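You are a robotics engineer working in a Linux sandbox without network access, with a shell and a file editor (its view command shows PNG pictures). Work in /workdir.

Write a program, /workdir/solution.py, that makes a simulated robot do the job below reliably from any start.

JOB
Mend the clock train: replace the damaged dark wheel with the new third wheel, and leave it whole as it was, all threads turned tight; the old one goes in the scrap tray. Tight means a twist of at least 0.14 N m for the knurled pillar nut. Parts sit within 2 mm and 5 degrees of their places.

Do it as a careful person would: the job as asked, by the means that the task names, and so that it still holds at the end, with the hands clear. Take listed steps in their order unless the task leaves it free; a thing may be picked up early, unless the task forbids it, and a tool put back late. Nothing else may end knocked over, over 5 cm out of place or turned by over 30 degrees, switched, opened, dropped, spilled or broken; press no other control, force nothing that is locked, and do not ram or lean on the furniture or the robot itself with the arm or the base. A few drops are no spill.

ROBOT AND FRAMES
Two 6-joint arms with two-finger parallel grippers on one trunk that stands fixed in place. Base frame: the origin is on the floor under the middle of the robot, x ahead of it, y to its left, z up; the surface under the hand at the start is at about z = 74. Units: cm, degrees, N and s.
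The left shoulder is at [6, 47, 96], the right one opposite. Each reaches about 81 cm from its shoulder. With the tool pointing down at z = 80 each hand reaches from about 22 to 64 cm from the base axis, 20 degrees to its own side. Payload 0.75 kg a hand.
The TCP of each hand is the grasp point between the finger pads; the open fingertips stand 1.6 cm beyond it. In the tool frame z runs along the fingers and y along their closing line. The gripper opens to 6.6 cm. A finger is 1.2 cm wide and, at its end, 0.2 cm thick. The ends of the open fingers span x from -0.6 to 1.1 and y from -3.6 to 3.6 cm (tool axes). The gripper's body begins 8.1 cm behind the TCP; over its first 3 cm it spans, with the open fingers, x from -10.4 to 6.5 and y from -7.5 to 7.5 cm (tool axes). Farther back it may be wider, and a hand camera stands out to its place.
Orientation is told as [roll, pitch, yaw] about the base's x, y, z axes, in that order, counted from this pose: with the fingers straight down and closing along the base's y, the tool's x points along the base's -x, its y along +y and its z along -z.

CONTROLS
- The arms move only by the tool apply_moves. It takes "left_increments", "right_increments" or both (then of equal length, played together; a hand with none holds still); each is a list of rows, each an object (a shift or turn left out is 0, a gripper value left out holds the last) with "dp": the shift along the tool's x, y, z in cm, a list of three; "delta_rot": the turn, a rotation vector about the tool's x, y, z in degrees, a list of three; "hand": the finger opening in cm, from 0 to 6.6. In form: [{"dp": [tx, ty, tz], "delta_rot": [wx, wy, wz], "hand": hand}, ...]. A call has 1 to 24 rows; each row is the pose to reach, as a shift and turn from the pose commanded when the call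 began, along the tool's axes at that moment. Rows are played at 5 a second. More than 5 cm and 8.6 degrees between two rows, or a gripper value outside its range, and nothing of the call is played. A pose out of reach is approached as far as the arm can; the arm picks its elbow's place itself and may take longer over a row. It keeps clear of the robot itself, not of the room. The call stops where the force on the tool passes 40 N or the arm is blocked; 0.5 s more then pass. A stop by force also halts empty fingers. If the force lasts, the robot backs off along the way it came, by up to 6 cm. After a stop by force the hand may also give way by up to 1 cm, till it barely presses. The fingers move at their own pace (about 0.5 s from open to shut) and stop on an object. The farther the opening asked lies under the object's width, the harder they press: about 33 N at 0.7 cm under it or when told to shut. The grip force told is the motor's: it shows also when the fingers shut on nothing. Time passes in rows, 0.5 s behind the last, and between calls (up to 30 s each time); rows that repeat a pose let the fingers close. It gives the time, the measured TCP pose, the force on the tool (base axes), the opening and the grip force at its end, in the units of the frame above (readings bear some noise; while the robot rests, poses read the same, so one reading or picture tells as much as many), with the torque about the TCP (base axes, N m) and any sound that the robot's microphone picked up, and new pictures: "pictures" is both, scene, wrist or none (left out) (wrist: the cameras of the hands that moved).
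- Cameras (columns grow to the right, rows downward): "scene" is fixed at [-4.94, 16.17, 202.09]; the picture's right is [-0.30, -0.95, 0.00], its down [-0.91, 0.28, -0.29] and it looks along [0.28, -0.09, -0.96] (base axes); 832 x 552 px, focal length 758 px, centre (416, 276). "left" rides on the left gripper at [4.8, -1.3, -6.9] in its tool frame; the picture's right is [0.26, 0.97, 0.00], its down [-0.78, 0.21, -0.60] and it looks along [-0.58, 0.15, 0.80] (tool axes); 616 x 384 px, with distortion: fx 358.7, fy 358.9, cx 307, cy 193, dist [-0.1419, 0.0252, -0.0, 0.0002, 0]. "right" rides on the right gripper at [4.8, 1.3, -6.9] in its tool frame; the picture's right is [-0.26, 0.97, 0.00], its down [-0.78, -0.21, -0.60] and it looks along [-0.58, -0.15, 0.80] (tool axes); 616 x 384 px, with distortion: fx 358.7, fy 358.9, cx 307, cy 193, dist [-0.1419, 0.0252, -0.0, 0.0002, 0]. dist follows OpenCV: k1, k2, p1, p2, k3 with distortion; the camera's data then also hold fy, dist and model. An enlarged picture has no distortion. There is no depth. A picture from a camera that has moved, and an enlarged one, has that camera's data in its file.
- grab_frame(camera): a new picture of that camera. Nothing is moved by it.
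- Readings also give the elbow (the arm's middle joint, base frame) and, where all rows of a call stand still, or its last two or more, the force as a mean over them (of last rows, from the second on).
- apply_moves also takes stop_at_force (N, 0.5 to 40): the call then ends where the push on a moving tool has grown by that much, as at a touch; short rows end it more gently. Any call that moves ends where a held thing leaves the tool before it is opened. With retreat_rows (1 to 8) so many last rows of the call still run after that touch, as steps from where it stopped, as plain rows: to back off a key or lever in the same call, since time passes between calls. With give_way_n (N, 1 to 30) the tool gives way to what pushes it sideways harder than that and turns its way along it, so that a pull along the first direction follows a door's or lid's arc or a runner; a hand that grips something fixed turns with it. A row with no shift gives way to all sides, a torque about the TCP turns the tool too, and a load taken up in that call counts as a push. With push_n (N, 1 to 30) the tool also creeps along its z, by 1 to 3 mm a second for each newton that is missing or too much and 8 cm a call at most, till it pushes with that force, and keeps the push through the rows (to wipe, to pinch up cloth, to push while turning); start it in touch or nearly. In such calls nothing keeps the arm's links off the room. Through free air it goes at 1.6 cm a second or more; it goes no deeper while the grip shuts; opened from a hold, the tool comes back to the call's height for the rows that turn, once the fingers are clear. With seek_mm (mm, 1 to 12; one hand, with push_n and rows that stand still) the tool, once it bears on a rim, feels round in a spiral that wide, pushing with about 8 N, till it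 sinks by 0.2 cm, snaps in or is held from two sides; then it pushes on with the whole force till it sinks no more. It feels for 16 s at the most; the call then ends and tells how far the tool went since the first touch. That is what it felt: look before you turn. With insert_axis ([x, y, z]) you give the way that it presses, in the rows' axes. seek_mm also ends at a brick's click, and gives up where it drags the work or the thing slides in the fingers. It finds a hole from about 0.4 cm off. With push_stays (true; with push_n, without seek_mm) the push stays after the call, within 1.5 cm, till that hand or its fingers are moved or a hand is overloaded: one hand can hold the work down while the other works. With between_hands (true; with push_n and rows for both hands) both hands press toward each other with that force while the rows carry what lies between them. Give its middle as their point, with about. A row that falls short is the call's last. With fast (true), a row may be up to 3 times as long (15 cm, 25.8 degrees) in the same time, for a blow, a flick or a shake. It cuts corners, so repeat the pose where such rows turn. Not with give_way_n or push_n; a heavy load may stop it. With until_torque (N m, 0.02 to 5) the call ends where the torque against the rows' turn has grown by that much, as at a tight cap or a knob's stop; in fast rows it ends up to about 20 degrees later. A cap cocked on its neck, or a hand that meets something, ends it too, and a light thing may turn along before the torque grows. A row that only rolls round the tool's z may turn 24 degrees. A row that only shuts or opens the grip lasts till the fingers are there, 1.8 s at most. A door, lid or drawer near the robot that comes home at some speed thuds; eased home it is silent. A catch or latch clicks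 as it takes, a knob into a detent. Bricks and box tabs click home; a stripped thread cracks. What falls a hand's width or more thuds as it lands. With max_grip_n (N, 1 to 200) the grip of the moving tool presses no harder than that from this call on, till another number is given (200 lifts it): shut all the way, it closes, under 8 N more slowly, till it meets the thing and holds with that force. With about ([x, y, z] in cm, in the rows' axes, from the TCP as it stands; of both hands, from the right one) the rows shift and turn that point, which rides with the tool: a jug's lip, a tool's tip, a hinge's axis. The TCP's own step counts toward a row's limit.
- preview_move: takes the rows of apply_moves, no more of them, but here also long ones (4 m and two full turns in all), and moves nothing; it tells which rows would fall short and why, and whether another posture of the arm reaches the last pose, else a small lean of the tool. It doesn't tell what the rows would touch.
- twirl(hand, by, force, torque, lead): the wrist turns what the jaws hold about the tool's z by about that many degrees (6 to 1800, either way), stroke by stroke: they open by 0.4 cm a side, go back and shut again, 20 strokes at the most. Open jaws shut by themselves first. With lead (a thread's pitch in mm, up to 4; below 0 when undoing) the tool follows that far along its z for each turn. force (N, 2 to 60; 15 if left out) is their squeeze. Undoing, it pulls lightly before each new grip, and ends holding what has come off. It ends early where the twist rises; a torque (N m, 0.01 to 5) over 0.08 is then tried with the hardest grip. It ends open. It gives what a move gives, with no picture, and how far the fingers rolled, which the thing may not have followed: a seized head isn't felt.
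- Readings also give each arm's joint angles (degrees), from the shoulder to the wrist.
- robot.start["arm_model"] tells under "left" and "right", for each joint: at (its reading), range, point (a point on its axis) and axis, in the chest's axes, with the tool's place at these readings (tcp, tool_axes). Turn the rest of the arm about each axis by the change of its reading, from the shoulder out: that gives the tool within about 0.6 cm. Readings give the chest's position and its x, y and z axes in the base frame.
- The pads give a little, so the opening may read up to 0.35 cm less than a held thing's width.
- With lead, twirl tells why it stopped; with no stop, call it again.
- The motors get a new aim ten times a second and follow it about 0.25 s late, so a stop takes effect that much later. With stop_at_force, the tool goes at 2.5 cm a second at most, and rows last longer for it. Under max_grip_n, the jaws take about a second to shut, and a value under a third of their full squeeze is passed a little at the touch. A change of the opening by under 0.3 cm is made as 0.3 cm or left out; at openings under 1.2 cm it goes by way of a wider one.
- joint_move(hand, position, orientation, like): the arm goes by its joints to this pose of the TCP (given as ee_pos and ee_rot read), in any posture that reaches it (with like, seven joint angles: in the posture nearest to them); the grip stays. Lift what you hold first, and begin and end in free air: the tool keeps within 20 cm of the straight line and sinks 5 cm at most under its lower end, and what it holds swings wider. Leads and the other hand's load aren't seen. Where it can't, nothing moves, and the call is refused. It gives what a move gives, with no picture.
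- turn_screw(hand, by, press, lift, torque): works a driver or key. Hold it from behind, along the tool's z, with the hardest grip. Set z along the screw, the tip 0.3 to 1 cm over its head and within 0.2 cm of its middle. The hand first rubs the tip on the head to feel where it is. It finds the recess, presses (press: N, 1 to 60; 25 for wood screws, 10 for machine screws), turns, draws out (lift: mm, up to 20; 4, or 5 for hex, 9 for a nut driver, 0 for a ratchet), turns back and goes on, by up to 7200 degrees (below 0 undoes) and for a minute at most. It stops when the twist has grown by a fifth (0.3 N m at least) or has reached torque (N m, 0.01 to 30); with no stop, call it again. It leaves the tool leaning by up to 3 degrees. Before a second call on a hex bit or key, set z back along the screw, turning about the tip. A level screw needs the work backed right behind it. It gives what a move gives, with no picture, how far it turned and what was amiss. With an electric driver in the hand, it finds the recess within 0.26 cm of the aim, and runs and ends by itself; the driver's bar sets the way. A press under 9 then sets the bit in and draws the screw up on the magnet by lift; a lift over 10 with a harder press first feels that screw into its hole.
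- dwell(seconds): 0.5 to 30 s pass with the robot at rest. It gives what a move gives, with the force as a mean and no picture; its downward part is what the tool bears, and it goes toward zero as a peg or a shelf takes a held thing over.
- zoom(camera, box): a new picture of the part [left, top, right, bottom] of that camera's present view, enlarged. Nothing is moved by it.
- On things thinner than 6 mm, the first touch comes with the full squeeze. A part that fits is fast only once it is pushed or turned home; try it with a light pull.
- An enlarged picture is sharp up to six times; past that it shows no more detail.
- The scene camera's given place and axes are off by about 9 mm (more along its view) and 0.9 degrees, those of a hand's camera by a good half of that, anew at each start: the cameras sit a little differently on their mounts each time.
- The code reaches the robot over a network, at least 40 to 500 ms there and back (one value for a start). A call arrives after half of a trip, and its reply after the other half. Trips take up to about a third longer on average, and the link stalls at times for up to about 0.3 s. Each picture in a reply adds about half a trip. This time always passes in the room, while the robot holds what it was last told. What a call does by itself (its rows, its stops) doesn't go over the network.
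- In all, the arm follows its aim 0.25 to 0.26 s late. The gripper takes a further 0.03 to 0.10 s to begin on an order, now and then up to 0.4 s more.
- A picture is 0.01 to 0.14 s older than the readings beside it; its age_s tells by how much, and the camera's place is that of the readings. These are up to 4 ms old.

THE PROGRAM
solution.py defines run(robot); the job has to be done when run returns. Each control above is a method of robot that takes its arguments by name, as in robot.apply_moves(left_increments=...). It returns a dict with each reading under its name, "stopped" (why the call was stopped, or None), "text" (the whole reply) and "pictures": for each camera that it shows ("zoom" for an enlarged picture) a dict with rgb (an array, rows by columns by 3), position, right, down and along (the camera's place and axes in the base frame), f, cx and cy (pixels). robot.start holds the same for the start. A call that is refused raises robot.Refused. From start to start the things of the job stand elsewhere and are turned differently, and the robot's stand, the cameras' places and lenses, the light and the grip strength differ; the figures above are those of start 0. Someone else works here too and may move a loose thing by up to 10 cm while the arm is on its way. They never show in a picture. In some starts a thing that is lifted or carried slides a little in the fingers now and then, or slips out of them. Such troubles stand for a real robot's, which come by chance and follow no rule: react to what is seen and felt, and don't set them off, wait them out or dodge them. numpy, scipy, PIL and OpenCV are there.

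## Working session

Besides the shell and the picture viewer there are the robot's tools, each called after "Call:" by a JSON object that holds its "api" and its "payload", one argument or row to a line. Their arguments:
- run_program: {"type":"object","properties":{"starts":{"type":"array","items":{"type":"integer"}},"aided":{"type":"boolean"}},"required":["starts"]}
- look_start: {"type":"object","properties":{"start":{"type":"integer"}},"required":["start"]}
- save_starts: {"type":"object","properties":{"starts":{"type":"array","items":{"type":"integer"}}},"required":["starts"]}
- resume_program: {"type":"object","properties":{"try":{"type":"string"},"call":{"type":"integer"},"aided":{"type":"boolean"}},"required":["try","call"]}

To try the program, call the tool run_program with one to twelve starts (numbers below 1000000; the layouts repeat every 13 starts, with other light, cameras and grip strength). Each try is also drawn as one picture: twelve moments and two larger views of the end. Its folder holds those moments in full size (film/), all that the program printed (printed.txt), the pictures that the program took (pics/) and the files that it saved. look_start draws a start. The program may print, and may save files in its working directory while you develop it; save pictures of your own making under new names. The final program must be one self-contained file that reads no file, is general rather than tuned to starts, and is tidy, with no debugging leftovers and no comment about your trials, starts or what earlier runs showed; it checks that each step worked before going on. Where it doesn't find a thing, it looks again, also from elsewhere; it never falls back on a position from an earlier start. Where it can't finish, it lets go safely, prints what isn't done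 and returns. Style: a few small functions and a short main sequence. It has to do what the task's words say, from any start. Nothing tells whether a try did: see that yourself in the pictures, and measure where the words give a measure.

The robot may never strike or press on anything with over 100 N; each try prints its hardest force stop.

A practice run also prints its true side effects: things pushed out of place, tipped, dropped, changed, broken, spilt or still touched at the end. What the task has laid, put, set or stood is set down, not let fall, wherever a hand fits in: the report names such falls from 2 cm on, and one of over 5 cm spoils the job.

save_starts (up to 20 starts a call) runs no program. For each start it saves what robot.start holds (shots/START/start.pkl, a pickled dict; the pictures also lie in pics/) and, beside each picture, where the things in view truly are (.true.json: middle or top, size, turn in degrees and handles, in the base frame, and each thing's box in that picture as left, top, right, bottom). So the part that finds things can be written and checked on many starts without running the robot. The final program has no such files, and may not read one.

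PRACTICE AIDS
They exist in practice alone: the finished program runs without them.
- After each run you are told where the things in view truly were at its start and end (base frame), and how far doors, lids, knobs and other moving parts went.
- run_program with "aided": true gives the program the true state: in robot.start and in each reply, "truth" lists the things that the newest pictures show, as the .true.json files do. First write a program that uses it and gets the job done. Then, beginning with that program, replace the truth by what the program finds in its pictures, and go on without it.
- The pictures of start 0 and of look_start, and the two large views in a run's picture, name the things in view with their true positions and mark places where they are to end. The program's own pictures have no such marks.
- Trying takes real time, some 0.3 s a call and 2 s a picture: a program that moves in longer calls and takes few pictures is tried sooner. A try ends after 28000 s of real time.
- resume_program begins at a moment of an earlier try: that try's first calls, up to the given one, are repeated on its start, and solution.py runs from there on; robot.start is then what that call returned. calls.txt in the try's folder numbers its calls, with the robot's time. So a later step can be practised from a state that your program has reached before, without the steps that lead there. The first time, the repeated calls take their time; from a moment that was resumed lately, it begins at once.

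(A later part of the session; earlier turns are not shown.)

```bash
cd /workdir && cat src/50_bench.py
```

```text
# ---------------------------------------------------------------- the things and the table

class Thing:
    """Something on the table: it has a shape, the rests in which it may lie, and a pose once it is found."""
    rests, pose, half_height, wobble, feet, least_edges = (np.eye(4),), None, 0, (1, 1, 8), np.zeros((1, 3)), 50
    astray = lodged = False

    def guesses(self, place):
        """For each rest, the ways in which it may lie at a place."""
        return [[spun(azimuth, (*place[:2], TABLE)) @ rest for azimuth in self.azimuths] for rest in self.rests]

    def middle(self, pose):
        return carry(pose, UP * self.half_height)

    def borne_out(self, view, pose):
        """The pose in which it lies by its marks, when its outline fits a view in the given one; or None."""
        return pose

    @property
    def bulk(self):
        """The room that it takes up."""
        return as_seen(self.shape, self.pose, self.pose[:3, 3] + UP * 50).moved(self.pose)


class Movement(Thing):
    name, azimuths = 'movement', range(0, 180, 8)

    def __init__(self):
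        self.fitted = {*ARBORS, 'bridge', *PILLARS}

    def shape(self, eye, up):
        return movement_shape(self.fitted)


class Tray(Thing):
    name, azimuths, floor = 'scrap tray', range(0, 180, 15), .4

    def shape(self, eye, up):
        return Shape([('red', slab(5.5, 6.5, .4, 0, 2.4))])

    def holds(self, place):
        return np.all(np.abs(carry(inverse(self.pose), place)[:2]) < (5, 6))

    @property
    def bulk(self):
        walls = [slab(.3, 6.5, .1, 0, 2.4) + (side * 5.2, 0, 0) for side in (-1, 1)]
        walls += [slab(5.5, .3, .1, 0, 2.4) + (0, side * 6.2, 0) for side in (-1, 1)]
        return Shape([('red', solid) for solid in walls + [slab(5.5, 6.5, .4, 0, self.floor)]]).moved(self.pose)


class Part(Thing):
    """A part of the movement, with the ways to hold it. A grasp is the tool's pose in the part's frame.

    Held at one of its leans, the part can be fitted; the other holds only serve to move it. It meets its hole
    or stud at the height entry over its seat, and is clear of all at the height lift. The fingers dig so much
    deeper than the grasp, if nothing is in their way.
    """
    spins = seat_spins = range(0, 360, 15)
    other_holds, twist, sidestep, dig, step_back, roll = (), 1.5, 0, 0, 5, 0

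    def __init__(self, name, key, movement, place):
        self.name, self.key = name, key
        self.pose = self.seat = movement.pose @ frame(position=place)
        self.fitted = True

    @property
    def seated(self):
        """Its pose while it is fitted."""
        return self.seat

    def grasp(self, spin, lean, height=None):
        point = self.pad_point(lean)
        corner = (FINGERTIP + (.5, 0, 0) - point)[[0, 2]] @ heading(90 - abs(lean))[:2]
        return tool_pose(UP * (height or self.lowest_hold + corner), spin, lean, point)

    def pad_point(self, lean):
        return FINGERTIP

    def tipping(self, grasp):
        """How it is turned from its usual rest as it is set down with a grasp."""
        return np.eye(4)

    def blindness(self, poses):
        """How badly the camera would make the part out over its seat, from each of the tool poses."""
        return 0

    def seen_in(self, hand, view, pose):
        """Its pose, which is about the given one, as the camera of the hand that holds it shows it; or None."""
        view = view.without(fingers_shape(hand.gap).moved(hand.pose))
        return between_pads(view, self.shape, pose, hand.pose, (0, -10, 10))


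class Nut(Part):
    """undone counts its turns from tight; after so many TURNS it only rests on its stud."""
    PITCH, TURNS, undone = .1, 6, 0
    shape = staticmethod(nut_shape)
    width, opening, lowest_hold, half_height, least_edges = 2.16, 3.3, .27, .7, 16
    entry, lift, leans, azimuths = STUD_TOP - NUT_SEAT, 3., (0, 15, 23, 30, 37), range(0, 180, 15)
    footprint, feet = circle(1.7, 0), np.vstack([circle(.65, 0), cylinder(1.08, .3, 1.4)])
    rests = np.eye(4), frame(turn([0, 180, 0]), UP * 1.4), frame(turn([0, 90, 0]), (-.7, 0, 1.08))
    other_holds = [(way * lean, .8) for lean in (57, 72, 90, 142, 180) for way in (-1, 1)]

    def guesses(self, place):
        upright, upside_down, on_side = super().guesses(place)
        return [upright[:1], upside_down[:1], on_side] if self.astray else [upright[:1]]

    def borne_out(self, view, pose):
        """On its side it has to stand out all round. Where the end toward the camera is plain, it has no collar."""
        if abs(pose[2, 2]) > .5:
            return pose
        middle = carry(pose, UP * .85)
        toward, away = sorted((pose, swung(pose, middle, UP * 180)), key=lambda each: each[:3, 2] @ (view.pose[:3, 3] - middle))
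        face, collar = circle(.88, .3)[[4, 5, 6, 18, 19, 20]], circle(.6, .1)[[9, 10, 11, 13, 14, 15]]
        plain = view.colour(carry(toward, collar))[0] < 1.35 * view.colour(carry(toward, face))[0]
        return None if view.share(middle + circle(2, 0), 'steel') > .25 else away if plain else toward

    @property
    def seated(self):
        return shifted(self.seat, UP * self.PITCH * np.clip(self.undone, 0, self.TURNS))

    def pad_point(self, lean):
        """Leaning pads reach past the stud, so that the knurl lies on them with all its height."""
        return FINGERTIP + ((lean / 100, 0, 0) if abs(lean) < 45 else (0, 0, -.5 if abs(lean) < 120 else -.1))

    def tipping(self, grasp):
        """Taken from its side or from below, it is set on its rim, and tips into the nearest rest by itself."""
        lean = angle(grasp[:3, 2], -UP)
        tipped = swung(np.eye(4), UP * self.half_height, (0, (lean - 36) * (lean > 45), 0))
        return shifted(tipped, -UP * carry(tipped, self.feet)[:, 2].min())

    def seen_in(self, hand, view, pose):
        """Only its top shows well, which tells the line of sight but neither the distance nor a tilt."""
        if angle(pose[:3, 2], -hand.pose[:3, 2]) > 45:
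            return None
        colour = ' '.join(f'{value:.0f}' for value in view.colour(carry(pose, circle(.68, 1.4))))
        middle = carry(pose, UP * 1.4)
        top = Shape([(colour, circle(1, 1.4)), ('no ' + colour, circle(.32, 1.4))]).moved(pose)
        slide, score = best_slide(view, top, view.project(top.points), 25, 1)
        eye = view.pose[:3, 3]
        seen = eye + unit(view.ray(view.project(middle) + slide)) * np.linalg.norm(middle - eye)
        return shifted(pose, seen - middle) if score > .2 else None


class Bridge(Part):
    width, opening, lowest_hold, half_height = 2., 3.4, .05, .2
    entry, lift, leans, azimuths = STUD_TOP - BRIDGE_SEAT, 4.5, (0, 12, 24), range(0, 360, 6)
    spins, seat_spins, twist, dig = (0, 180), (0,), .5, .4
    footprint = np.vstack([lattice((-9.7, -1, 0), (9.7, 1, 0)), lattice((-1, -1.8, 0), (1, 1.8, 0))])

    def shape(self, eye, up):
        return bridge_shape() + Shape([('no bright', circle(.17, .4, x)) for x in ARBORS.values()])

    def borne_out(self, view, pose):
        """Its long edges fit anywhere along it, so the hole of each jewel in view has to be dark."""
        return pose if max(view.share(carry(pose, circle(.06, .4, x)), 'bright') for x in ARBORS.values()) < .5 else None

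    def seen_in(self, hand, view, pose):
        """Its edges are lost against the brass behind it, but its jewels always show between the fingers."""
        return between_pads(view, jewels_shape, pose, hand.pose, (0, -4, 4, -8, 8, -13, 13, -18, 18))


class Wheel(Part):
    width, opening, half_height, wobble, sidestep, step_back, least_edges = .6, 1.6, 3.3, (10, 10, 10), .2, 0, 62
    entry, lift, leans, azimuths, roll = PLATE_TOP - WHEEL_SEAT, 8., (27, 34, 20), range(0, 360, 10), 12
    other_holds = [(-27, None)] + [(way * lean, height) for way in (-1, 1) for lean, height in (
        (45, None), (60, None), (75, None), (88, 5.5), (88, 1.5), (105, 1.5), (120, 1.5))]
    footprint = np.vstack([lattice((-3, -.8, 0), (3, .8, 0)), lattice((-1, -2.5, 0), (1.8, 2.5, 0))])

    def __init__(self, name, key, movement, material='bright'):
        super().__init__(name, key, movement, (ARBORS[key], 0, WHEEL_SEAT))
        radius, low, high = DISCS[key]
        self.material, self.lowest_hold = material, high + .5
        self.feet = np.vstack([circle(.15, 0), cylinder(radius, low, high), UP * 6.6])
        self.rests = [self.lying(tilt, height) for tilt, height in (
            (np.degrees(np.arctan2(low, radius - .15)), .13), (np.degrees(np.arctan2(6.6 - high, -radius)), None),
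            (30, .1), (45, .1))]

    @staticmethod
    def lying(tilt, height):
        """The wheel tipped over by so much, with its middle over the origin; on its top pivot without a height."""
        axis = turn([0, tilt, 0])[:, 2]
        return frame(turn([0, tilt, 0]), (-3.3 * axis[0], 0, -6.6 * axis[2] if height is None else height))

    def shape(self, eye, up):
        return wheel_shape(self.key, self.material, eye)

    def pad_point(self, lean):
        """The more the arbor crosses the pads, the farther back it has to lie."""
        return FINGERTIP - UP * max(56 - abs(90 - abs(lean)), 0) / 100

    def tipping(self, grasp):
        """Held from beyond its lower end, it is set on its rim, and tips into its rest by itself."""
        radius, low, _ = DISCS[self.key]
        return swung(np.eye(4), np.array([radius, 0, low]), (0, 20 * (grasp[2, 2] > .1), 0))

    def blindness(self, poses):
        """Seen along the train, it has brass behind it."""
        return 1.5 * (poses[:, :3, 1] @ self.seat[:3, 1]) ** 4

    def standing_pose(self, views):
        """How it leans in its hole, and how clearly the bright top of its arbor shows that; upright if unseen."""
        foot, tilts = carry(self.seat, UP * self.entry), lattice((-15, -15, 0), (15, 15, 0), .7)
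        tilts = tilts[np.linalg.norm(tilts, axis=1) < 16.5]
        tops = foot + 5.4 * turn(tilts)[:, None, :, 2] + circle(.2, 0)
        gleam = np.mean([view.gleam(tops + .15 * unit((view.pose[:3, 3] - foot) * [1, 1, 0])) for view in views], (0, 2))
        return swung(self.seat, foot, tilts[gleam.argmax()] * (gleam.max() > .45)), gleam.max()

    def lodged_pose(self, views, room):
        """How it lies among some points in the room, and how clearly the gleam of its arbor in several views shows that.

        Random lines through the brightest points are scored, and the best are varied by less and less.
        """
        heights, random = np.arange(-.6, 7.3, .4), np.random.default_rng(0)
        steel = (np.abs(heights - self.half_height) < 3.4) & (np.abs(heights - DISCS[self.key][2]) > .3)
        points = room[np.argsort(-sum(view.gleam(room) for view in views))[:1000]].repeat(80, 0)
        axes = unit(random.normal(size=points.shape))
        ends = points - axes * random.uniform(0, 6.6, (len(axes), 1))
        for spread in (.4, .3, .2, .15, .1, .05, 0):
            lines, (_, aside, up) = ends[:, None] + axes[:, None] * heights[:, None], carry(inverse(self.seat), ends + 3.3 * axes).T
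            scores = np.mean([view.gleam(lines) @ (2 * steel - 1) * (1 - (axes @ unit(points[0] - view.pose[:3, 3])) ** 2)
                              for view in views], 0) * (axes[:, 2] < .94) * (np.abs(aside) < 6.5) * (up < 5.4) / steel.sum()
            best = np.argsort(-scores)[:300].repeat(30)
            ends, tops = (lines[best, k] + spread * random.normal(size=(len(best), 3)) for k in (0, -1))
            axes = unit(tops - ends)
            ends = ends - axes * heights[0]
        return frame(Rotation.align_vectors(axes[:1], [UP])[0].as_matrix(), ends[0]), scores.max()


class Bench:
    """The table as the scene camera shows it, in square cells: the mat, and how high leaflets and blocks may stand."""
    CELL, CORNER, SIZE, BLOCK = .25, np.array([0, -70]), (380, 560), 2.

    def __init__(self, view, movement):
        self.places = np.dstack(np.mgrid[:self.SIZE[0], :self.SIZE[1]]) * self.CELL + self.CORNER
        pixels = view.project(np.dstack([self.places, np.full(self.SIZE, TABLE)]))
        colours, seen = sample(view.rgb, pixels), sample(view.valid, pixels)
        mat, paper, wood = (likeness(colours, name) * seen > .5 for name in ('mat', 'paper', 'wood'))
        offsets, away = self.places - movement[:2, 3], movement[:2, 1] * np.sign(movement[:2, 1] @ movement[:2, 3])
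        self.mat = self.closed(mat, 3)
        leaflets = self.slopes(self.closed(paper & (offsets @ away > 6), 5), offsets)
        blocks = self.blocks(wood, (np.linalg.norm(offsets, axis=2) < 36) & (leaflets == 0))
        self.heights = np.maximum(leaflets, self.BLOCK * blocks)
        self.tops = self.BLOCK * self.closed(blocks, 7, cv2.MORPH_ERODE)

    @staticmethod
    def closed(mask, size, kind=cv2.MORPH_CLOSE):
        return cv2.morphologyEx(mask.astype(np.uint8), kind, np.ones((size, size), np.uint8))

    def blocks(self, wood, near):
        """The broad patches of wood on the mat."""
        inside = np.zeros(self.SIZE, np.uint8)
        paint(inside, np.argwhere(self.closed(self.mat * near, 9, cv2.MORPH_OPEN))[:, ::-1], 0, 1)
        return cv2.morphologyEx(inside * wood, cv2.MORPH_OPEN, cv2.getStructuringElement(cv2.MORPH_ELLIPSE, (17, 17)))

    def slopes(self, paper, offsets):
        """Each large sheet of paper is taken for a leaflet that rises steeply from its edge nearest the movement."""
        heights = np.zeros(self.SIZE)
        for contour in cv2.findContours(paper, cv2.RETR_EXTERNAL, cv2.CHAIN_APPROX_SIMPLE)[0]:
            if cv2.contourArea(contour) * self.CELL ** 2 > 150:
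                inside = self.closed(cv2.fillPoly(np.zeros_like(paper), [contour], 1), 41) > 0
                nearest = offsets[inside][np.linalg.norm(offsets[inside], axis=1).argmin()]
                heights[inside] = np.clip(2.9 * (offsets[inside] - nearest) @ unit(nearest), 1, 28)
        return heights

    def cells(self, points):
        return np.clip((points[..., :2] - self.CORNER) / self.CELL + .5, 0, np.array(self.SIZE) - 1).astype(int)

    def read(self, layer, points):
        cells = self.cells(points)
        return layer[cells[..., 0], cells[..., 1]]

    def widened(self, layer, by):
        return cv2.dilate(layer, np.ones((2 * round(by / self.CELL) + 1,) * 2, np.uint8))


class Relief:
    """The bench with the known shapes on it, as the gripper has to keep clear of it, with so much to spare.

    room is how far the free mat reaches round each cell. The fingers keep over the known heights, and the
    gripper's body over the rough ones, which allow for clutter wherever there is no mat.
    """
    CLUTTER = 3.

    def __init__(self, bench, shapes, spare):
        self.bench, self.spare, tops = bench, spare, np.zeros(bench.SIZE, np.float32)
        solids = [corners for shape in shapes for _, corners in shape.solids]
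        for corners in sorted(solids, key=lambda corners: corners[:, 2].max()):
            paint(tops, bench.cells(corners)[:, ::-1], 0, corners[:, 2].max() - TABLE)
        self.room = cv2.distanceTransform(bench.mat * (tops == 0), cv2.DIST_L2, 5) * bench.CELL
        tops = np.maximum(tops, bench.heights)
        tops[bench.places[..., 0] < TRUNK_FRONT - 2.5] = TRUNK_TOP - TABLE
        self.known = bench.widened(tops, .25 + spare)
        self.rough = bench.widened(np.maximum(tops, self.CLUTTER * (bench.mat == 0)), 1 + spare)

    def height_over(self, layer, points):
        return np.min(points[..., 2] - self.bench.read(layer, points), -1) - TABLE

    def clears(self, poses, gap, margin=-.1):
        """Whether the gripper keeps over what is under it, at a pose or at each of several."""
        fingers = self.height_over(self.known, carry(poses, finger_points(round(gap, 1))))
        return np.minimum(fingers, self.height_over(self.rough, carry(poses, GRIPPER_BODY)) - .9 - self.spare) > margin

    def allows(self, hand, pose, gap, margin=-.1, bend=17):
        """Whether a hand can take a pose with its elbow and wrist bent, and clear of the things and the robot."""
        joints = hand.joints_for(pose) if self.clears(pose, gap, margin) else None
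        return joints is not None and joints[2] > bend + 4 * self.spare and joints[4] > 12 and hand.clear_of_trunk(joints, gap)

    def workable(self, hand, pose, part, rise):
        """Whether a hand can come down on a part from so high."""
        return self.allows(hand, pose, part.opening) and self.allows(hand, shifted(pose, UP * rise), part.opening, bend=14)

    def passable(self, hand, start, end):
        """Whether the way between two sets of joint angles leads through free air."""
        points = np.vstack([hand.lowest_points(), GRIPPER_BODY])
        return all(self.height_over(self.rough, carry(hand.pose_at(joints), points)) > 1.2
                   and hand.clear_of_trunk(joints, hand.gap) for joints in np.linspace(start, end, 25)[1:-1])
```

```bash
cd /workdir && cut -c1-200 runs/046_start141/log.txt | head -70; cat dev/wtest.py; cat dev/t_common.py
```

```text
  spot k1 movement False [49.37 42.04 74.01] az 63 tilt 1 sup 0.12 n 75 cpu 0.7
  spot k2 movement False [58.19 54.92 74.26] az 90 tilt 0 sup 0.14 n 75 cpu 0.7
  spot k3 movement False [32.3  46.84 74.16] az -0 tilt 0 sup 0.09 n 63 cpu 0.8
  spot k4 movement False [35.32 46.52 73.94] az 18 tilt 1 sup 0.07 n 48 cpu 0.8
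  spot k5 movement False [ 58.73 -21.3   73.28] az 91 tilt 1 sup 0.12 n 90 cpu 0.8
  spot k6 movement False [ 40.48 -30.91  73.98] az 179 tilt 0 sup 0.18 n 80 cpu 0.6
  spot k7 movement False [58.27 54.64 74.13] az 90 tilt 0 sup 0.13 n 74 cpu 0.9
  spot k8 movement False [ 36.23 -16.63  75.56] az -2 tilt 0 sup 0.14 n 63 cpu 0.6
  spot k9 movement False [ 30.09 -35.54  75.01] az 88 tilt 0 sup 0.21 n 112 cpu 0.5
  spot k10 movement True [37.89  3.79 73.86] az 89 tilt 1 sup 0.65 n 265 cpu 0.7
  spot k11 scrap tray False [ 40.09 -24.74  74.  ] az 131 tilt 0 sup 0.28 n 48 cpu 0.1
  spot k12 scrap tray False [ 36.02 -16.01  74.48] az 0 tilt 0 sup 0.32 n 74 cpu 0.2
  spot k13 scrap tray False [ 36.25 -15.75  74.03] az -0 tilt 0 sup 0.32 n 74 cpu 0.2
  spot k14 scrap tray False [ 36.23 -22.41  73.96] az 179 tilt 0 sup 0.16 n 28 cpu 0.1
  spot k15 scrap tray False [ 41.75 -24.57  73.86] az 41 tilt 0 sup 0.23 n 47 cpu 0.1
  spot k16 scrap tray False [ 40.19 -16.76  74.05] az 90 tilt 0 sup 0.17 n 40 cpu 0.2
  spot k17 scrap tray False [ 40.1  -24.7   74.03] az 131 tilt 0 sup 0.28 n 47 cpu 0.1
  spot k18 scrap tray True [ 35.06 -16.34  73.7 ] az 88 tilt 1 sup 0.84 n 94 cpu 0.1
  mount left True [-0.12 -0.15  0.14  0.08 -0.14  0.28] sup 0.93
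  sight k19 l t 44.0 True [-0.43 -0.36  0.16  1.12 -0.55 -0.56] sup 0.64 n 355 sd [0.12 0.16 0.09]
  mount right True [-0.06 -0.49  0.03 -0.03 -0.24  0.13] sup 0.85
  sight k20 r t 53.6 True [-0.81  0.05 -0.13  0.12 -1.21  0.  ] sup 0.76 n 417 sd [0.06 0.06 0.04]
  spot k21 new wheel False [55.92 26.78 75.85] az -118 tilt 60 sup 0.29 n 48 cpu 0.8
  spot k22 new wheel False [ 41.12 -20.69  75.79] az 36 tilt 60 sup 0.15 n 19 cpu 0.7
  spot k23 new wheel False [38.2  52.57 75.76] az -123 tilt 56 sup 0.26 n 42 cpu 0.9
  spot k24 new wheel False [58.37 30.52 75.82] az -2 tilt 60 sup 0.38 n 47 cpu 0.9
  spot k25 new wheel False [56.67 31.49 75.69] az -68 tilt 56 sup 0.36 n 56 cpu 0.7
  spot k26 new wheel False [70.07 36.53 75.76] az -1 tilt 55 sup 0.42 n 54 cpu 0.8
  spot k27 new wheel False [56.44 53.93 75.74] az 118 tilt 56 sup 0.21 n 25 cpu 0.8
  spot k28 new wheel False [ 28.33 -17.08  75.7 ] az 97 tilt 60 sup 0.41 n 39 cpu 0.9
  spot k29 new wheel False [ 38.36 -23.46  75.81] az 30 tilt 60 sup 0.27 n 22 cpu 0.7
  spot k30 new wheel False [34.31 -8.85 75.73] az -48 tilt 57 sup 0.13 n 11 cpu 0.7
  spot k31 new wheel False [ 27.65 -16.12  75.74] az -101 tilt 59 sup 0.32 n 15 cpu 0.7
  spot k32 new wheel False [49.95 18.91 75.82] az -122 tilt 63 sup 0.21 n 19 cpu 0.8
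  spot k33 new wheel False [53.45 20.58 75.73] az 174 tilt 51 sup 0.25 n 17 cpu 0.7
  spot k34 new wheel False [ 73.37 -27.17  75.88] az 3 tilt 58 sup 0.23 n 17 cpu 0.6
  spot k35 new wheel False [ 47.67 -26.65  75.71] az 3 tilt 64 sup 0.17 n 16 cpu 0.6
  spot k36 new wheel False [43.27  7.32 77.11] az -141 tilt 28 sup 0.57 n 43 cpu 0.7
  spot k37 new wheel False [56.17 10.77 76.28] az 147 tilt 50 sup 0.28 n 28 cpu 0.6
  spot k38 new wheel False [51.08 21.84 75.88] az -2 tilt 60 sup 0.32 n 30 cpu 0.7
  spot k39 new wheel False [55.61 22.7  76.29] az 166 tilt 49 sup 0.40 n 47 cpu 0.7
Stopped: the new wheel is nowhere to be seen. Not done: find the parts and mend the train.
exec(open('/workdir/dev/env.py').read()); exec(open('/workdir/dev/wset.py').read())
L0=locate
def locate(*a,**k):
    global LAST; LAST=L0(*a,**k); return LAST
C=wheel_cases(); t=time.time(); good=bad=miss=fp=0; F=[]
for k in C:
    c=None if k['t'] is None else carry(k['W'],k['t']['centre']); d=99 if c is None else np.linalg.norm((c-k['place'])[:2])
    part,v,pose=respot(k); f=LAST; m=part.middle(f.pose if pose is None else pose); tilt=angle(f.pose[:3,2],UP)
    ok=pose is not None and c is not None and np.linalg.norm((m-c)[:2])<.6 and abs(tilt-k['t']['tilt'])<8
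    tag='ok' if ok else 'WRONG' if pose is not None else 'miss' if d<3 else 'none'
    F.append((tag,f.support,f.count))
    if tag in('WRONG','miss') or ok and f.support<.6 or tag=='none' and f.support>.4: print(tag,k['file'][9:-9],k['name'][:3],'H' if k['hand'] else 'S','d %.1f'%d,'err',None if c is None else m-c,'tilt %.0f'%tilt,k['t'] and k['t']['tilt'],'sup %.2f n %d'%(f.support,f.count))
for tag in ('ok','WRONG','miss','none'):
    a=np.array([f[1:] for f in F if f[0]==tag]); print(tag,len(a),*(np.percentile(a,[0,10,50,100],axis=0).T if len(a) else ''))
print('%.0f s'%(time.time()-t))
import pickle, time
np.set_printoptions(precision=2, suppress=True, linewidth=200)
class Count:
    def __init__(s, robot, n=0): s.__dict__.update(r=robot, n=n, start=robot.start, Refused=robot.Refused, last=robot.start, truth={})
    def __getattr__(s, k):
        f = getattr(s.r, k)
        def g(**kw):
            s.n += 1; r = f(**kw)
            if 'time' in r: s.last = r
            if 'pictures' in r and r['pictures']: s.truth = r.get('truth', [])
            x = [l for l in r['text'].split('\n') if not l.startswith(('left', 'right', 'chest', 'time'))]
            if 'first touch: ' in r['text']: s.went = eval(r['text'].split('first touch: ')[1].split(']')[0] + ']')
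            if x and k not in ('grab_frame', 'zoom'): print('   >>', ' | '.join(x).replace('; the commanded pose is now the measured one', '')[:200])
            return r
        return g
class Pk(pickle.Pickler):
    def persistent_id(s, o):
        if isinstance(o, Count): return 'robot'
        if isinstance(o, (Fit, View)): return 'none'
        if isinstance(o, type) and o.__name__ in globals() and globals()[o.__name__] is o and o.__module__ == Hand.__module__: return 'cls:' + o.__name__
def checkpoint(robot, name, obj):
    with open(name + '.ck', 'wb') as f: Pk(f).dump((robot.n, obj))
    print('CHECKPOINT', name, 'call', robot.n, 't', robot.last['time'])
def restore(robot, path):
    class U(pickle.Unpickler):
        def persistent_load(s, i): return robot if i == 'robot' else None if i == 'none' else globals()[i[4:]]
    robot.n, obj = U(open('/workdir/runs/' + path + '.ck', 'rb')).load()
    for o in [obj] + obj.hands: o.__dict__.setdefault('gains', np.ones(3))
    return obj
KEEP = [0]
def keep(tag, view, **k):
    KEEP[0] += 1
    pickle.dump(dict(tag=tag, rgb=view.rgb.clip(0, 255).astype(np.uint8), valid=view.valid, f=view.f, centre=view.centre, vpose=view.pose, **k), open('k%03d_%s.pkl' % (KEEP[0], tag), 'wb'))
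    return KEEP[0]
def tr(robot, *names): return [(*t['centre'], t['yaw'], t['tilt']) for t in robot.truth if any(n in t['name'] for n in names) and 'centre' in t]
def trp(h, part):
    T = tr(h.robot, *short(part)); c = part.middle(h.pose @ h.hold); W = h.robot.W if 'W' in h.robot.__dict__ else None
    if not T or W is None: return ''
    t = min(T, key=lambda t: np.linalg.norm(carry(W, t[:3]) - c)); return 'err(tool) %s tilt %s' % (h.pose[:3, :3].T @ (carry(W, t[:3]) - c), t[4])
def short(p): return {'new': ['third'], 'damaged': ['damaged'], 'escape': ['escape'], 'train': ['bridge'], 'centre': ['centre']}.get(p.name.split()[0], ['nut'])
def wrapm(owner, name):
    def deco(w):
        f = getattr(owner, name) if not isinstance(owner, dict) else owner[name]
        def g(*a, **k): return w(f, *a, **k)
        if isinstance(owner, dict): owner[name] = g
        else: setattr(owner, name, g)
    return deco
FITS = []
@wrapm(Fit, '__init__')
def _(f, s, *a, **k): f(s, *a, **k); FITS.append(s); del FITS[:-8]
@wrapm(Hand, 'sight')
def _(f, h, view, shape):
    FITS.clear(); before = h.pose; ok = f(h, view, shape); fit = max(FITS, key=lambda e: e.merit)
    n = keep('look', view, side=h.side, pose=h.pose, mount=h.mount, gap=h.gap, hold=h.hold, part=h.part and h.part.name, solids=shape.solids, truth=h.robot.truth)
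    print('  sight k%d' % n, h.side[0], 't', h.robot.last['time'], ok, difference(h.pose, before), 'sup %.2f n %d' % (fit.support, fit.count), 'sd', np.sqrt(np.diag(fit.doubt))[:3]); return ok
@wrapm(Hand, 'find_mount')
def _(f, h, views):
    FITS.clear(); before = h.mount; ok = f(h, views); print('  mount', h.side, ok, difference(h.mount, before), 'sup %.2f' % max(e.support for e in FITS)); return ok
@wrapm(Hand, 'gauge')
def _(f, h, view, *a):
    FITS.clear(); before = h.hold; ok = f(h, view, *a); fit = max(FITS, key=lambda e: e.merit) if FITS else None; P = h.pose @ h.hold
    print('  gauge', ok, difference(h.hold, before), 'at', h.hold[:3, 3], 'sup %.2f n %d' % (fit.support, fit.count) if fit else '', 'tilt %.1f' % angle(P[:3, 2], UP), trp(h, h.part)); return ok
LOCATED = [None]
@wrapm(globals(), 'locate')
def _(f, *a): LOCATED[0] = f(*a); return LOCATED[0]
@wrapm(Workshop, 'spot')
def _(f, w, view, thing, place, *a):
    FITS.clear(); t = time.process_time(); pose = f(w, view, thing, place, *a); fit = LOCATED[0]
    n = keep('spot', view, name=thing.name, place=place, fitpose=fit.pose, others=[s.solids for s in w.others(thing)], truth=w.robot.truth)
    print('  spot k%d' % n, thing.name, pose is not None, thing.middle(fit.pose), 'az %.0f tilt %.0f' % (bearing(fit.pose[:3, 2 if 'wheel' in thing.name else 0]), angle(fit.pose[:3, 2], UP)), 'sup %.2f n %d cpu %.1f' % (fit.support, fit.count, time.process_time() - t)); return pose
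def state(h, tag, G=None, P=FINGERTIP):
    print(tag, 't', h.robot.last['time'], carry(h.pose, P) - (0 if G is None else carry(G, P)), 'gap', h.gap, h.squeeze, 'F', h.force, 'T', h.torque)
@wrapm(globals(), 'peck')
def _(f, w, h, seat):
    r = f(w, h, seat); v = h.picture(); n = keep('peck', v, side=h.side, pose=h.pose, mount=h.mount, gap=h.gap, hold=h.hold, part=h.part.name, seat=seat, truth=h.robot.truth)
    print(' PECK k%d' % n, 'aim', carry(inverse(h.part.seat), seat[:3, 3]), 'is', carry(inverse(h.part.seat), (h.pose @ h.hold)[:3, 3]), 'rise %.2f' % r, trp(h, h.part)); return r
@wrapm(Hand, 'settle')
def _(f, h, goal, point=FINGERTIP, *a, **k):
    t = h.robot.last['time']; r = f(h, goal, point, *a, **k); print('  settle', r, carry(h.pose, point) - carry(goal, point), difference(h.pose, goal)[3:], 'dt %.1f' % (h.robot.last['time'] - t)); return r
@wrapm(Wrench, 'stroke')
def _(f, s, *a, **k):
    h = s.hand; off = s.offset()
    try: return f(s, *a, **k)
    finally: print('   stroke t', h.robot.last['time'], 'undone %.2f J3 %.0f' % (s.nut.undone, h.joints[2]), off, s.offset(), 'F', h.force, 'Tz', h.torque[2], h.gap, h.squeeze, getattr(h, 'felt', ''))
@wrapm(Wrench, 'comes_off')
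def _(f, s):
    b = s.hand.pose; log = []; line = s.hand.line
    def spy(*a, **k): line(*a, **k); log.append('%.2f/%.0fN' % (carry(s.hand.pose - b, FINGERTIP)[2], s.hand.force[2]))
    s.hand.line = spy
    try: r = f(s)
    finally: del s.hand.line
    print('   pull', r, log); return r
@wrapm(Wrench, 'start_over')
def _(f, s): print('   START OVER', s.offset(), s.hand.gap); f(s)
@wrapm(Wrench, 'tighten')
def _(f, s, twist):
    near = lambda: (s.hand.picture(), min(tr(s.hand.robot, 'nut') or [(0, 0)], key=lambda t: np.linalg.norm(t[:2] - s.nut.seat[:2, 3])))[1]
    b = near(); r = f(s, twist); print('   tighten', r, '%.2f' % twist, 'T', s.hand.torque, 'axial %.2f' % (s.hand.torque @ -s.hand.pose[:3, 2]), b, near()); return r
@wrapm(globals(), 'persist')
def _(f, w, step, part):
    print('==', step.__name__, part.name, 't', w.robot.last['time'], time.strftime('%H:%M')); f(w, step, part); checkpoint(w.robot, '%s%d' % (step.__name__, w.parts.index(part)), w)
@wrapm(globals(), 'fetch')
def _(f, w, part):
    h = w.busy if w.busy and w.busy.part is part else f(w, part); checkpoint(w.robot, 'held%d' % w.parts.index(part), w); return h
main = run
def go_on(robot, path, steps):
    w = restore(robot, path)
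    for step, i in steps: persist(w, step, w.parts[i])
    w.park()
FITS_ALL = [(fit, i) for i in (5, 3, 2, 1, 0)]
@wrapm(Hand, 'feel')
def _(f, h, point, place):
    b = h.pose; m = (place - carry(b, point)) @ b[:3, 1]; f(h, point, place); h.felt = '%.2f>%.2f' % (m, (place - carry(h.pose, point)) @ b[:3, 1])
@wrapm(Hand, 'play')
def _(f, h, aims, *a, **k):
    if 'seek_mm' not in k: return f(h, aims, *a, **k)
    out = unit((h.part.seat[:3, 3] - h.chain.shoulder) * [1, 1, 0]); B = np.array([out, np.cross(UP, out), UP])
    where = lambda: B @ (h.pose @ h.hold - h.part.seat)[:3, 3]
    print(' SEEK from', where(), 'F', h.force, 'lag', (h.aim - h.joints)[:3]); t = h.robot.last['time']; h.robot.went = None
    r = f(h, aims, *a, **k); h.robot.grab_frame(camera=h.side)
    print('   touch', where() - B @ h.robot.went if h.robot.went else None, 'end', where(), 'dt %.1f' % (h.robot.last['time'] - t), 'stopped', not r, 'F', h.force, trp(h, h.part)); return r
@wrapm(Hand, 'stay')
def _(f, h):
    p, t = h.pose, h.robot.last['time']; f(h); print('   stay', difference(h.pose, p)[:3], 'dt %.1f' % (h.robot.last['time'] - t), 'F', h.force)

@wrapm(Wheel, 'standing_pose')
def _(f, s, view):
    p = f(s, view); print('  stands', s.name, '%.1f' % angle(p[0][:3, 2], UP), '%.2f' % p[1]); return p
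@wrapm(globals(), 'straighten')
def _(f, w, wheel):
    tl = lambda: [(t['name'][:3], t['tilt']) for t in w.robot.truth if 'wheel' in t['name'] and t.get('tilt')]
    print(' STRAIGHTEN', wheel.name, '%.1f' % angle(wheel.pose[:3, 2], UP), tl(), 't', w.robot.last['time']); f(w, wheel); print('   done t', w.robot.last['time'])
@wrapm(Wheel, 'lodged_pose')
def _(f, s, views, room):
    ns = [keep('lodge', v, name=s.name, seat=s.seat, truth=SHOP[0].robot.truth) for v in views]; p = f(s, views, room)
    print(' LODGED', ns, s.name, (s.middle(p[0]), 'tilt %.0f score %.2f' % (angle(p[0][:3, 2], UP), p[1])), [(carry(SHOP[0].robot.W, t[:3]), t[4]) for t in tr(SHOP[0].robot, *short(s))]); return p
SHOP = [None]
@wrapm(Workshop, 'search_movement')
def _(f, w, wheel): SHOP[0] = w; return f(w, wheel)
def logged(test):
    def run(robot):
        import traceback, sys
        with open('log.txt', 'w', buffering=1) as f, contextlib.redirect_stdout(f):
            try: test(Count(robot))
            except Exception: traceback.print_exc(file=f); print('CRASH')
        print(*[l[:150] for l in open('log.txt') if l.startswith(('CRASH', 'Stopped', 'Trying', 'LOST'))])
    return run
@wrapm(globals(), 'list_parts')
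def _(f, w):
    b = [t for t in w.robot.start.get('truth', []) if t['name'] == 'train bridge']
    if b: w.robot.W = w.movement.pose @ inverse(spun(b[0]['yaw'], (*b[0]['centre'][:2], 74)))
    return f(w)
@wrapm(globals(), 'resting_pose')
def _(f, w, h, part, grasp, holds, spare):
    t = time.process_time(); p = f(w, h, part, grasp, holds, spare)
    print('  rest', h.side[0], 'spare', spare, None if p is None else part.middle(p), '' if p is None else 'tool tilt %.0f slack %.1f' % (angle((p @ grasp)[:3, 2], -UP), h.chain.slack(p @ grasp)), 'cpu %.1f' % (time.process_time() - t)); return p
PLAYS = []
@wrapm(Hand, 'play')
def _(f, h, aims, *a, **k):
    import sys
    names = []; fr = sys._getframe()
    while fr:
        if fr.f_code.co_name not in ('g', '_', 'play', 'follow'): names.append(fr.f_code.co_name)
        fr = fr.f_back
    rec = dict(side=h.side, t=h.robot.last['time'], aim0=h.aim, q0=h.joints, aims=np.array(aims), lag=h.lag.copy(), p0=h.pose, F0=h.force, part=h.part and h.part.name, gap=a[0] if a else k.get('gap'), opts=list(k), who=names[:3], hold=h.hold)
    try: return f(h, aims, *a, **k)
    finally:
        rec.update(aim1=h.aim, q1=h.joints, p1=h.pose, F1=h.force, T1=h.torque, stopped=h.reply.get('stopped'), t1=h.robot.last['time'])
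        with open('plays.pkl', 'ab') as out: pickle.dump(rec, out)
```

```bash
cd /workdir && cat src/20_vision.py
```

```text
# ---------------------------------------------------------------- pictures and outline fitting

class View:
    """A picture without distortion, its camera's pose, and a mask of the pixels that count."""

    def __init__(self, picture, gains=1):
        self.rgb = (picture['rgb'] * gains).astype(np.float32)
        self.valid = np.ones(self.rgb.shape[:2], np.uint8)
        self.f = float(picture['f'])
        self.centre = np.array([picture['cx'], picture['cy']]) - .5
        axes = np.c_[picture['right'], picture['down'], picture['along']]
        self.pose = frame(Rotation.from_matrix(axes).as_matrix(), picture['position'])
        self.contrasts = {}
        if 'dist' in picture:
            self.straighten(picture)

    def straighten(self, picture):
        lens = np.array([[self.f, 0, self.centre[0]], [0, picture['fy'], self.centre[1]], [0, 0, 1]])
        margin = np.array([40, 24])
        self.centre = self.centre + margin
        plain = np.array([[self.f, 0, self.centre[0]], [0, self.f, self.centre[1]], [0, 0, 1]])
        size = tuple(int(n) for n in self.rgb.shape[1::-1] + 2 * margin)
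        maps = cv2.initUndistortRectifyMap(lens, np.array(picture['dist'], float), None, plain, size, cv2.CV_32FC1)
        self.rgb = cv2.remap(self.rgb, *maps, cv2.INTER_CUBIC, borderMode=cv2.BORDER_REPLICATE).clip(0, 255)
        self.valid = cv2.remap(self.valid, *maps, cv2.INTER_NEAREST)

    def balance(self):
        """Gives the cutting mat, the greenest thing on the table, its usual tint; tells the colour gains for that."""
        pixels = self.project(lattice((22, -30, TABLE), (62, 30, TABLE), .7))
        colours = sample(cv2.blur(self.rgb, (3, 3)), pixels)[sample(self.valid, pixels) > 0] + 1
        warmth = colours[:, 0] / colours[:, 1] + (colours[:, 1] < 35)
        mat = np.median(colours[warmth < 1.13 * np.percentile(warmth, 5)], 0)
        gains = np.clip(np.array([.79, 1, .86]) * mat[1] / mat, .75, 1.25)
        self.rgb *= gains
        return gains

    def pixels(self, points):
        """Where points given in the camera's frame appear."""
        return points[..., :2] / np.maximum(points[..., 2:], .5) * self.f + self.centre

    def ray(self, pixel):
        return self.pose[:3, :3] @ np.r_[(np.asarray(pixel) - self.centre) / self.f, 1]

    def project(self, points):
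        """Where points of the room appear."""
        return self.pixels(carry(inverse(self.pose), points))

    def without(self, *shapes):
        """The same view, less what shapes in the room cover."""
        view = copy.copy(self)
        view.valid, view.contrasts = self.valid.copy(), {}
        for _, corners in (solid for shape in shapes for solid in shape.solids):
            if carry(inverse(self.pose), corners)[:, 2].max() > 1:
                paint(view.valid, self.project(corners), 2, 0)
        return view

    def share(self, points, material):
        """How much the visible ones of some points in the room look like a material, on average."""
        pixels = self.project(points)
        seen = sample(self.valid, pixels)
        return np.sum(likeness(sample(self.rgb, pixels), material) * seen) / max(seen.sum(), 1)

    def colour(self, points):
        """The usual colour at some points in the room."""
        return np.median(sample(self.rgb, self.project(points)), 0)

    def gleam(self, points):
        """How far some points in the room stand out in blue, as a steel arbor does from brass and mat: -1 to 1."""
        scale = self.f / np.linalg.norm(np.reshape(points, (-1, 3))[0] - self.pose[:3, 3])
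        fine, coarse = (cv2.GaussianBlur(self.rgb[..., 2], (0, 0), size * scale) for size in (.1, .5))
        return sample(np.tanh((fine - coarse) / 40) * self.valid, self.project(points))

    def contrast(self, material, step):
        """For eight directions, how far the material ends at each pixel of the picture thinned by step."""
        if (material, step) not in self.contrasts:
            like = cv2.blur(likeness(self.rgb, material).astype(np.float32), (step, step))[::step, ::step]
            both = np.dstack([like, self.valid[::step, ::step]])
            sides = np.array([cv2.warpAffine(both, np.c_[np.eye(2), 1.3 * heading(45 * k)[:2]], like.shape[::-1])
                              for k in range(8)])
            inner, outer = sides, np.roll(sides, 4, 0)
            self.contrasts[material, step] = (inner[..., 0] - outer[..., 0]) * inner[..., 1] * outer[..., 1]
        return self.contrasts[material, step]


def sample(image, pixels):
    """The image's values at an array of pixel places; 0 outside it."""
    flat = pixels.reshape(-1, 2).astype(np.float32)
    grid = np.resize(flat, (len(flat) // 1000 + 1, 1000, 2))
    values = cv2.remap(image, grid, None, cv2.INTER_LINEAR)
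    return values.reshape(-1, *image.shape[2:])[:len(flat)].reshape(pixels.shape[:-1] + image.shape[2:])


def likeness(rgb, material):
    """How much each colour looks like the material, from 0 to 1. A material may also be a colour's three numbers."""
    if material.startswith('no '):
        return 1 - likeness(rgb, material[3:])
    if material[0].isdigit():
        return ramp(np.linalg.norm(np.log((rgb + 20) / (np.array(material.split(), float) + 20)), axis=-1), .5, .12)
    red, green, blue = np.moveaxis(np.log(rgb + 4), -1, 0)
    warm, yellow, light = red - green - .03, green - blue - .04, rgb.max(-1)
    tint = np.hypot(warm, yellow)
    if material == 'mat':
        return ramp(warm, -.06, -.16)
    if material == 'wood':
        return ramp(warm, -.1, .05)
    if material == 'red':
        return ramp(warm, .45, .65) * ramp(yellow, .45, .3)
    if material == 'brass':
        glare = ramp(light, 195, 225) * ramp(warm, .17, .1) * ramp(yellow, .13, .22)
        return np.maximum(ramp(yellow, .36, .55) * ramp(light, 35, 60), glare)
    if material == 'bright':
        return np.maximum(likeness(rgb, 'brass'), ramp(rgb[..., :2].min(-1), 200, 230))
    if material == 'dark':
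        return ramp(warm, -.02, .08) * ramp(warm, .65, .45) * ramp(light, 150, 110)
    if material == 'paper':
        return ramp(tint, .3, .16) * ramp(light, 120, 150)
    if material == 'steel':
        return ramp(tint, .3, .16) * ramp(warm, -.17, -.09) * ramp(light, 55, 95)
    if material == 'arbor':
        return ramp(warm, -.19, -.09) * ramp(warm, .6, .4) * ramp(yellow, .26, .14) * ramp(light, 40, 60)
    return ramp(tint, .22, .12) * ramp(light, 125, 85)


class Shape:
    """Convex solids, each a material and its corners. A solid hides those before it in the list.

    One with the material None only hides.
    """

    def __init__(self, solids):
        self.solids = solids
        self.points = np.vstack([corners for _, corners in solids])
        self.ends = np.cumsum([0] + [len(corners) for _, corners in solids])

    def __add__(self, other):
        return Shape(self.solids + other.solids)

    def moved(self, pose):
        return Shape([(material, carry(pose, corners)) for material, corners in self.solids])


def paint(mask, pixels, margin, value):
    hull = cv2.convexHull(pixels.clip(-5000, 5000).round().astype(np.int32))
    cv2.fillConvexPoly(mask, hull, value)
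    if margin:
        cv2.polylines(mask, [hull], True, value, 2 * margin)


class Outline:
    """Probes along the visible outline of a shape whose corners appear at the given pixels."""

    def __init__(self, valid, shape, pixels, spacing=4):
        free = valid.copy()
        rows, self.materials = [np.zeros((0, 4))], [material for material, _ in shape.solids]
        for index in reversed(range(len(shape.solids))):
            own = pixels[shape.ends[index]:shape.ends[index + 1]]
            if self.materials[index]:
                rows.append(self.probes(own, shape.ends[index], index, free, spacing))
            paint(free, own, int(spacing > 3) * 2, 0)
        rows = np.vstack(rows)
        self.first, self.second, self.solid = rows[:, :3].astype(int).T
        self.share = rows[:, 3:]
        along = pixels[self.second] - pixels[self.first]
        self.along = along / np.linalg.norm(along, axis=1, keepdims=True)
        self.normal = self.along[:, ::-1] * [1, -1]

    @staticmethod
    def probes(own, offset, index, free, spacing):
        first = cv2.convexHull(own.astype(np.float32), returnPoints=False)[:, 0]
        second = np.roll(first, -1)
        run = np.r_[0, np.cumsum(np.linalg.norm(own[second] - own[first], axis=1))]
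        steps = np.linspace(0, run[-1], int(np.clip(run[-1] / spacing, 16, 1500)), endpoint=False)
        side = np.searchsorted(run, steps, 'right').clip(1, len(first)) - 1
        share = (steps - run[side]) / np.maximum(np.diff(run)[side], 1e-9)
        at = own[first[side]] + share[:, None] * (own[second[side]] - own[first[side]])
        rows = np.c_[first[side] + offset, second[side] + offset, np.full(len(side), index), share]
        return rows[sample(free, at) > 0]

    def at(self, pixels):
        return pixels[self.first] * (1 - self.share) + pixels[self.second] * self.share

    def likeness(self, colours):
        """For colours in rows, one row a probe: their likeness to that probe's material."""
        result = np.zeros(colours.shape[:-1])
        for index in np.unique(self.solid):
            result[self.solid == index] = likeness(colours[self.solid == index], self.materials[index])
        return result


def find_edges(view, outline, pixels, reach):
    """For each probe, the best edge within reach along its normal, and how sure it is.

    Colours are averaged along the edge in favour of the material, so that a row of teeth reads as its tips.
    """
    at = outline.at(pixels)
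    steps = np.arange(-reach - 3, reach + 4)
    line = at[:, None] + steps[:, None] * outline.normal[:, None]
    strip = sample(view.rgb, line[:, :, None] + np.arange(-4.5, 5, 1.5)[:, None] * outline.along[:, None, None])
    weights = (outline.likeness(strip) ** 2 + .03) * [.2, .3, .6, 1, .6, .3, .2]
    colours = np.sum(strip * weights[..., None], 2) / weights.sum(2)[..., None]
    like = outline.likeness(colours)
    slope = np.linalg.norm(colours[:, 2:] - colours[:, :-2], axis=2) / (colours[:, 1:-1].max(2) + 60)
    inner, outer = np.maximum(like[:, :-6], like[:, 1:-5]), np.minimum(like[:, 6:], like[:, 5:-1])
    peak = (slope[:, 2:-2] >= slope[:, 1:-3]) & (slope[:, 2:-2] >= slope[:, 3:-1])
    score = np.minimum(slope[:, 2:-2], .4) * peak * (inner - outer).clip(0) * sample(view.valid, line[:, 6:])
    best = np.argmax(score * (1 - .5 * (steps[3:-3] / reach) ** 2), 1)
    row = np.arange(len(at))
    before, here, after = (slope[row, best + k] for k in (1, 2, 3))
    fine = ((before - after) / np.minimum(2 * (before + after - 2 * here), -1e-6)).clip(-.5, .5)
    return at + (best - reach + fine)[:, None] * outline.normal, ramp(score[row, best], .01, .08)


class Fit:
    """Fits parameters to outlines. Each term is (view, shape, its corners in the camera's frame by parameters).

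    spread is how far each parameter may lie from 0. After the fit, support is the share of the outline
    that lies on edges, count their number and doubt the parameters' covariance.
    """

    def __init__(self, terms, spread, start=None, reaches=(10, 6, 3, 3)):
        self.terms, self.spread = terms, np.asarray(spread, float)
        self.x = np.zeros(len(spread)) if start is None else np.array(start, float)
        for reach in reaches:
            self.matches = [self.match(term, reach) for term in terms]
            self.solve(max(.7, reach / 5))
        sure = np.concatenate([sure for _, _, sure in self.matches])
        self.count = float(np.sum(sure * (np.abs(self.misses(self.x)) < 1.5)))
        self.support = self.count / max(len(sure), 1)
        self.merit = self.count * self.support

    def match(self, term, reach):
        view, shape, corners = term
        pixels = view.pixels(corners(self.x))
        outline = Outline(cv2.erode(view.valid, np.ones((5, 5), np.uint8), borderValue=0), shape, pixels)
        return (outline, *find_edges(view, outline, pixels, reach))

    def misses(self, x):
        return np.concatenate([np.sum((outline.at(view.pixels(corners(x))) - edges) * outline.normal, 1)
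                               for (view, _, corners), (outline, edges, _) in zip(self.terms, self.matches)])

    def solve(self, tolerance):
        sure = np.concatenate([sure for _, _, sure in self.matches])
        prior, misses = np.diag(self.spread ** -2), self.misses(self.x)
        slopes = np.array([(self.misses(self.x + step) - misses) / 1e-4 for step in np.eye(len(self.x)) * 1e-4]).T
        for _ in range(6):
            weighted = slopes.T * (.15 * sure / (1 + (misses / tolerance) ** 2) / tolerance ** 2)
            self.doubt = np.linalg.inv(weighted @ slopes + prior)
            self.x = self.x - self.doubt @ (weighted @ misses + prior @ self.x)
            misses = self.misses(self.x)


def best_slide(view, shape, pixels, reach, step):
    """The slide across the picture that lays a shape's outline best on its materials' borders, and its score."""
    outline = Outline(np.ones_like(view.valid), shape, pixels, spacing=2 * step)
    span = int(reach / step)
    score = np.zeros((2 * span + 1, 2 * span + 1), np.float32)
    ways = np.round(bearing(outline.normal.T) / 45).astype(int) % 8
    for (x, y), way, solid in zip((outline.at(pixels) / step).round().astype(int) - span, ways, outline.solid):
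        patch = view.contrast(outline.materials[solid], step)[way, max(y, 0):y + 2 * span + 1, max(x, 0):x + 2 * span + 1]
        score[max(-y, 0):, max(-x, 0):][:len(patch), :patch.shape[1]] += patch
    score = cv2.GaussianBlur(score, (3, 3), .7) / (len(ways) + 10)
    return (np.array(np.unravel_index(score.argmax(), score.shape)[::-1]) - span) * step, score.max()


def as_seen(shape_from, pose, eye):
    """A thing's shape as it looks from a point. shape_from takes that point and the way up, in the thing's frame."""
    return shape_from(carry(inverse(pose), eye), pose[2, :3])


def slide_along_table(view, shape_from, pose, reach):
    """Slides a thing by up to reach cm to where the view shows it best: its score, and its pose there."""
    shape = as_seen(shape_from, pose, view.pose[:3, 3]).moved(pose)
    middle = shape.points.mean(0)
    scale = view.f / max(carry(inverse(view.pose), middle)[2], 5)
    slide, score = best_slide(view, shape, view.project(shape.points), reach * scale, int(.17 * scale + .5) or 1)
    ray = view.ray(view.project(middle) + slide)
    return score, shifted(pose, view.pose[:3, 3] + ray * (middle[2] - view.pose[2, 3]) / ray[2] - middle)


def refine(view, shape_from, pose, pivot, spread, reaches=(8, 5, 3, 3)):
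    """Fits a thing's pose, which may change by spread along and about the axes of the pose pivot."""
    shape = as_seen(shape_from, pose, view.pose[:3, 3])
    before, after = inverse(view.pose) @ pivot, inverse(pivot) @ pose
    points = carry(after, shape.points)
    fit = Fit([(view, shape, lambda x: carry(before @ nudged(np.eye(4), x), points))], spread, reaches=reaches)
    fit.pose = pivot @ nudged(np.eye(4), fit.x) @ after
    return fit


def between_pads(view, shape_from, pose, tool, tilts):
    """The pose of a held thing, which may have slid and tilted between the pads, or None."""
    pads = tool @ frame(position=FINGERTIP - UP * .4)
    starts = [shifted(swung(pose, pads[:3, 3], pads[:3, 1] * tilt), pads[:3, 0] * slide)
              for tilt in tilts for slide in (0, -.5, .5)]
    fits = [refine(view, shape_from, start, pads, [.3, .05, .3, 1.2, 8, 1.2], (14, 9, 5, 3, 3)) for start in starts]
    fit = max(fits, key=lambda each: each.merit)
    return fit.pose if fit.merit > 15 else None


def candidates(view, shape_from, guesses, reach):
    """The guessed poses, each slid to its best place, the likeliest first."""
    slid = [slide_along_table(view, shape_from, pose, reach) for pose in guesses]
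    return [pose for _, pose in sorted(slid, key=lambda each: -each[0])]


def locate(view, shape_from, guesses, reach, spread):
    """The best fit of a thing within reach of a guessed pose. The guesses are listed rest by rest, the usual first."""
    middle = shape_from(UP * 50, UP).points.mean(0)
    fits = [(refine(view, shape_from, pose, frame(position=carry(pose, middle)), spread, (12, 8, 5, 3, 3)), rank)
            for rank, poses in enumerate(guesses) for pose in candidates(view, shape_from, poses, reach)[:4 if rank == 0 else 2]]
    return max(fits, key=lambda each: each[0].merit * (.75 if each[1] else 1))[0]
```

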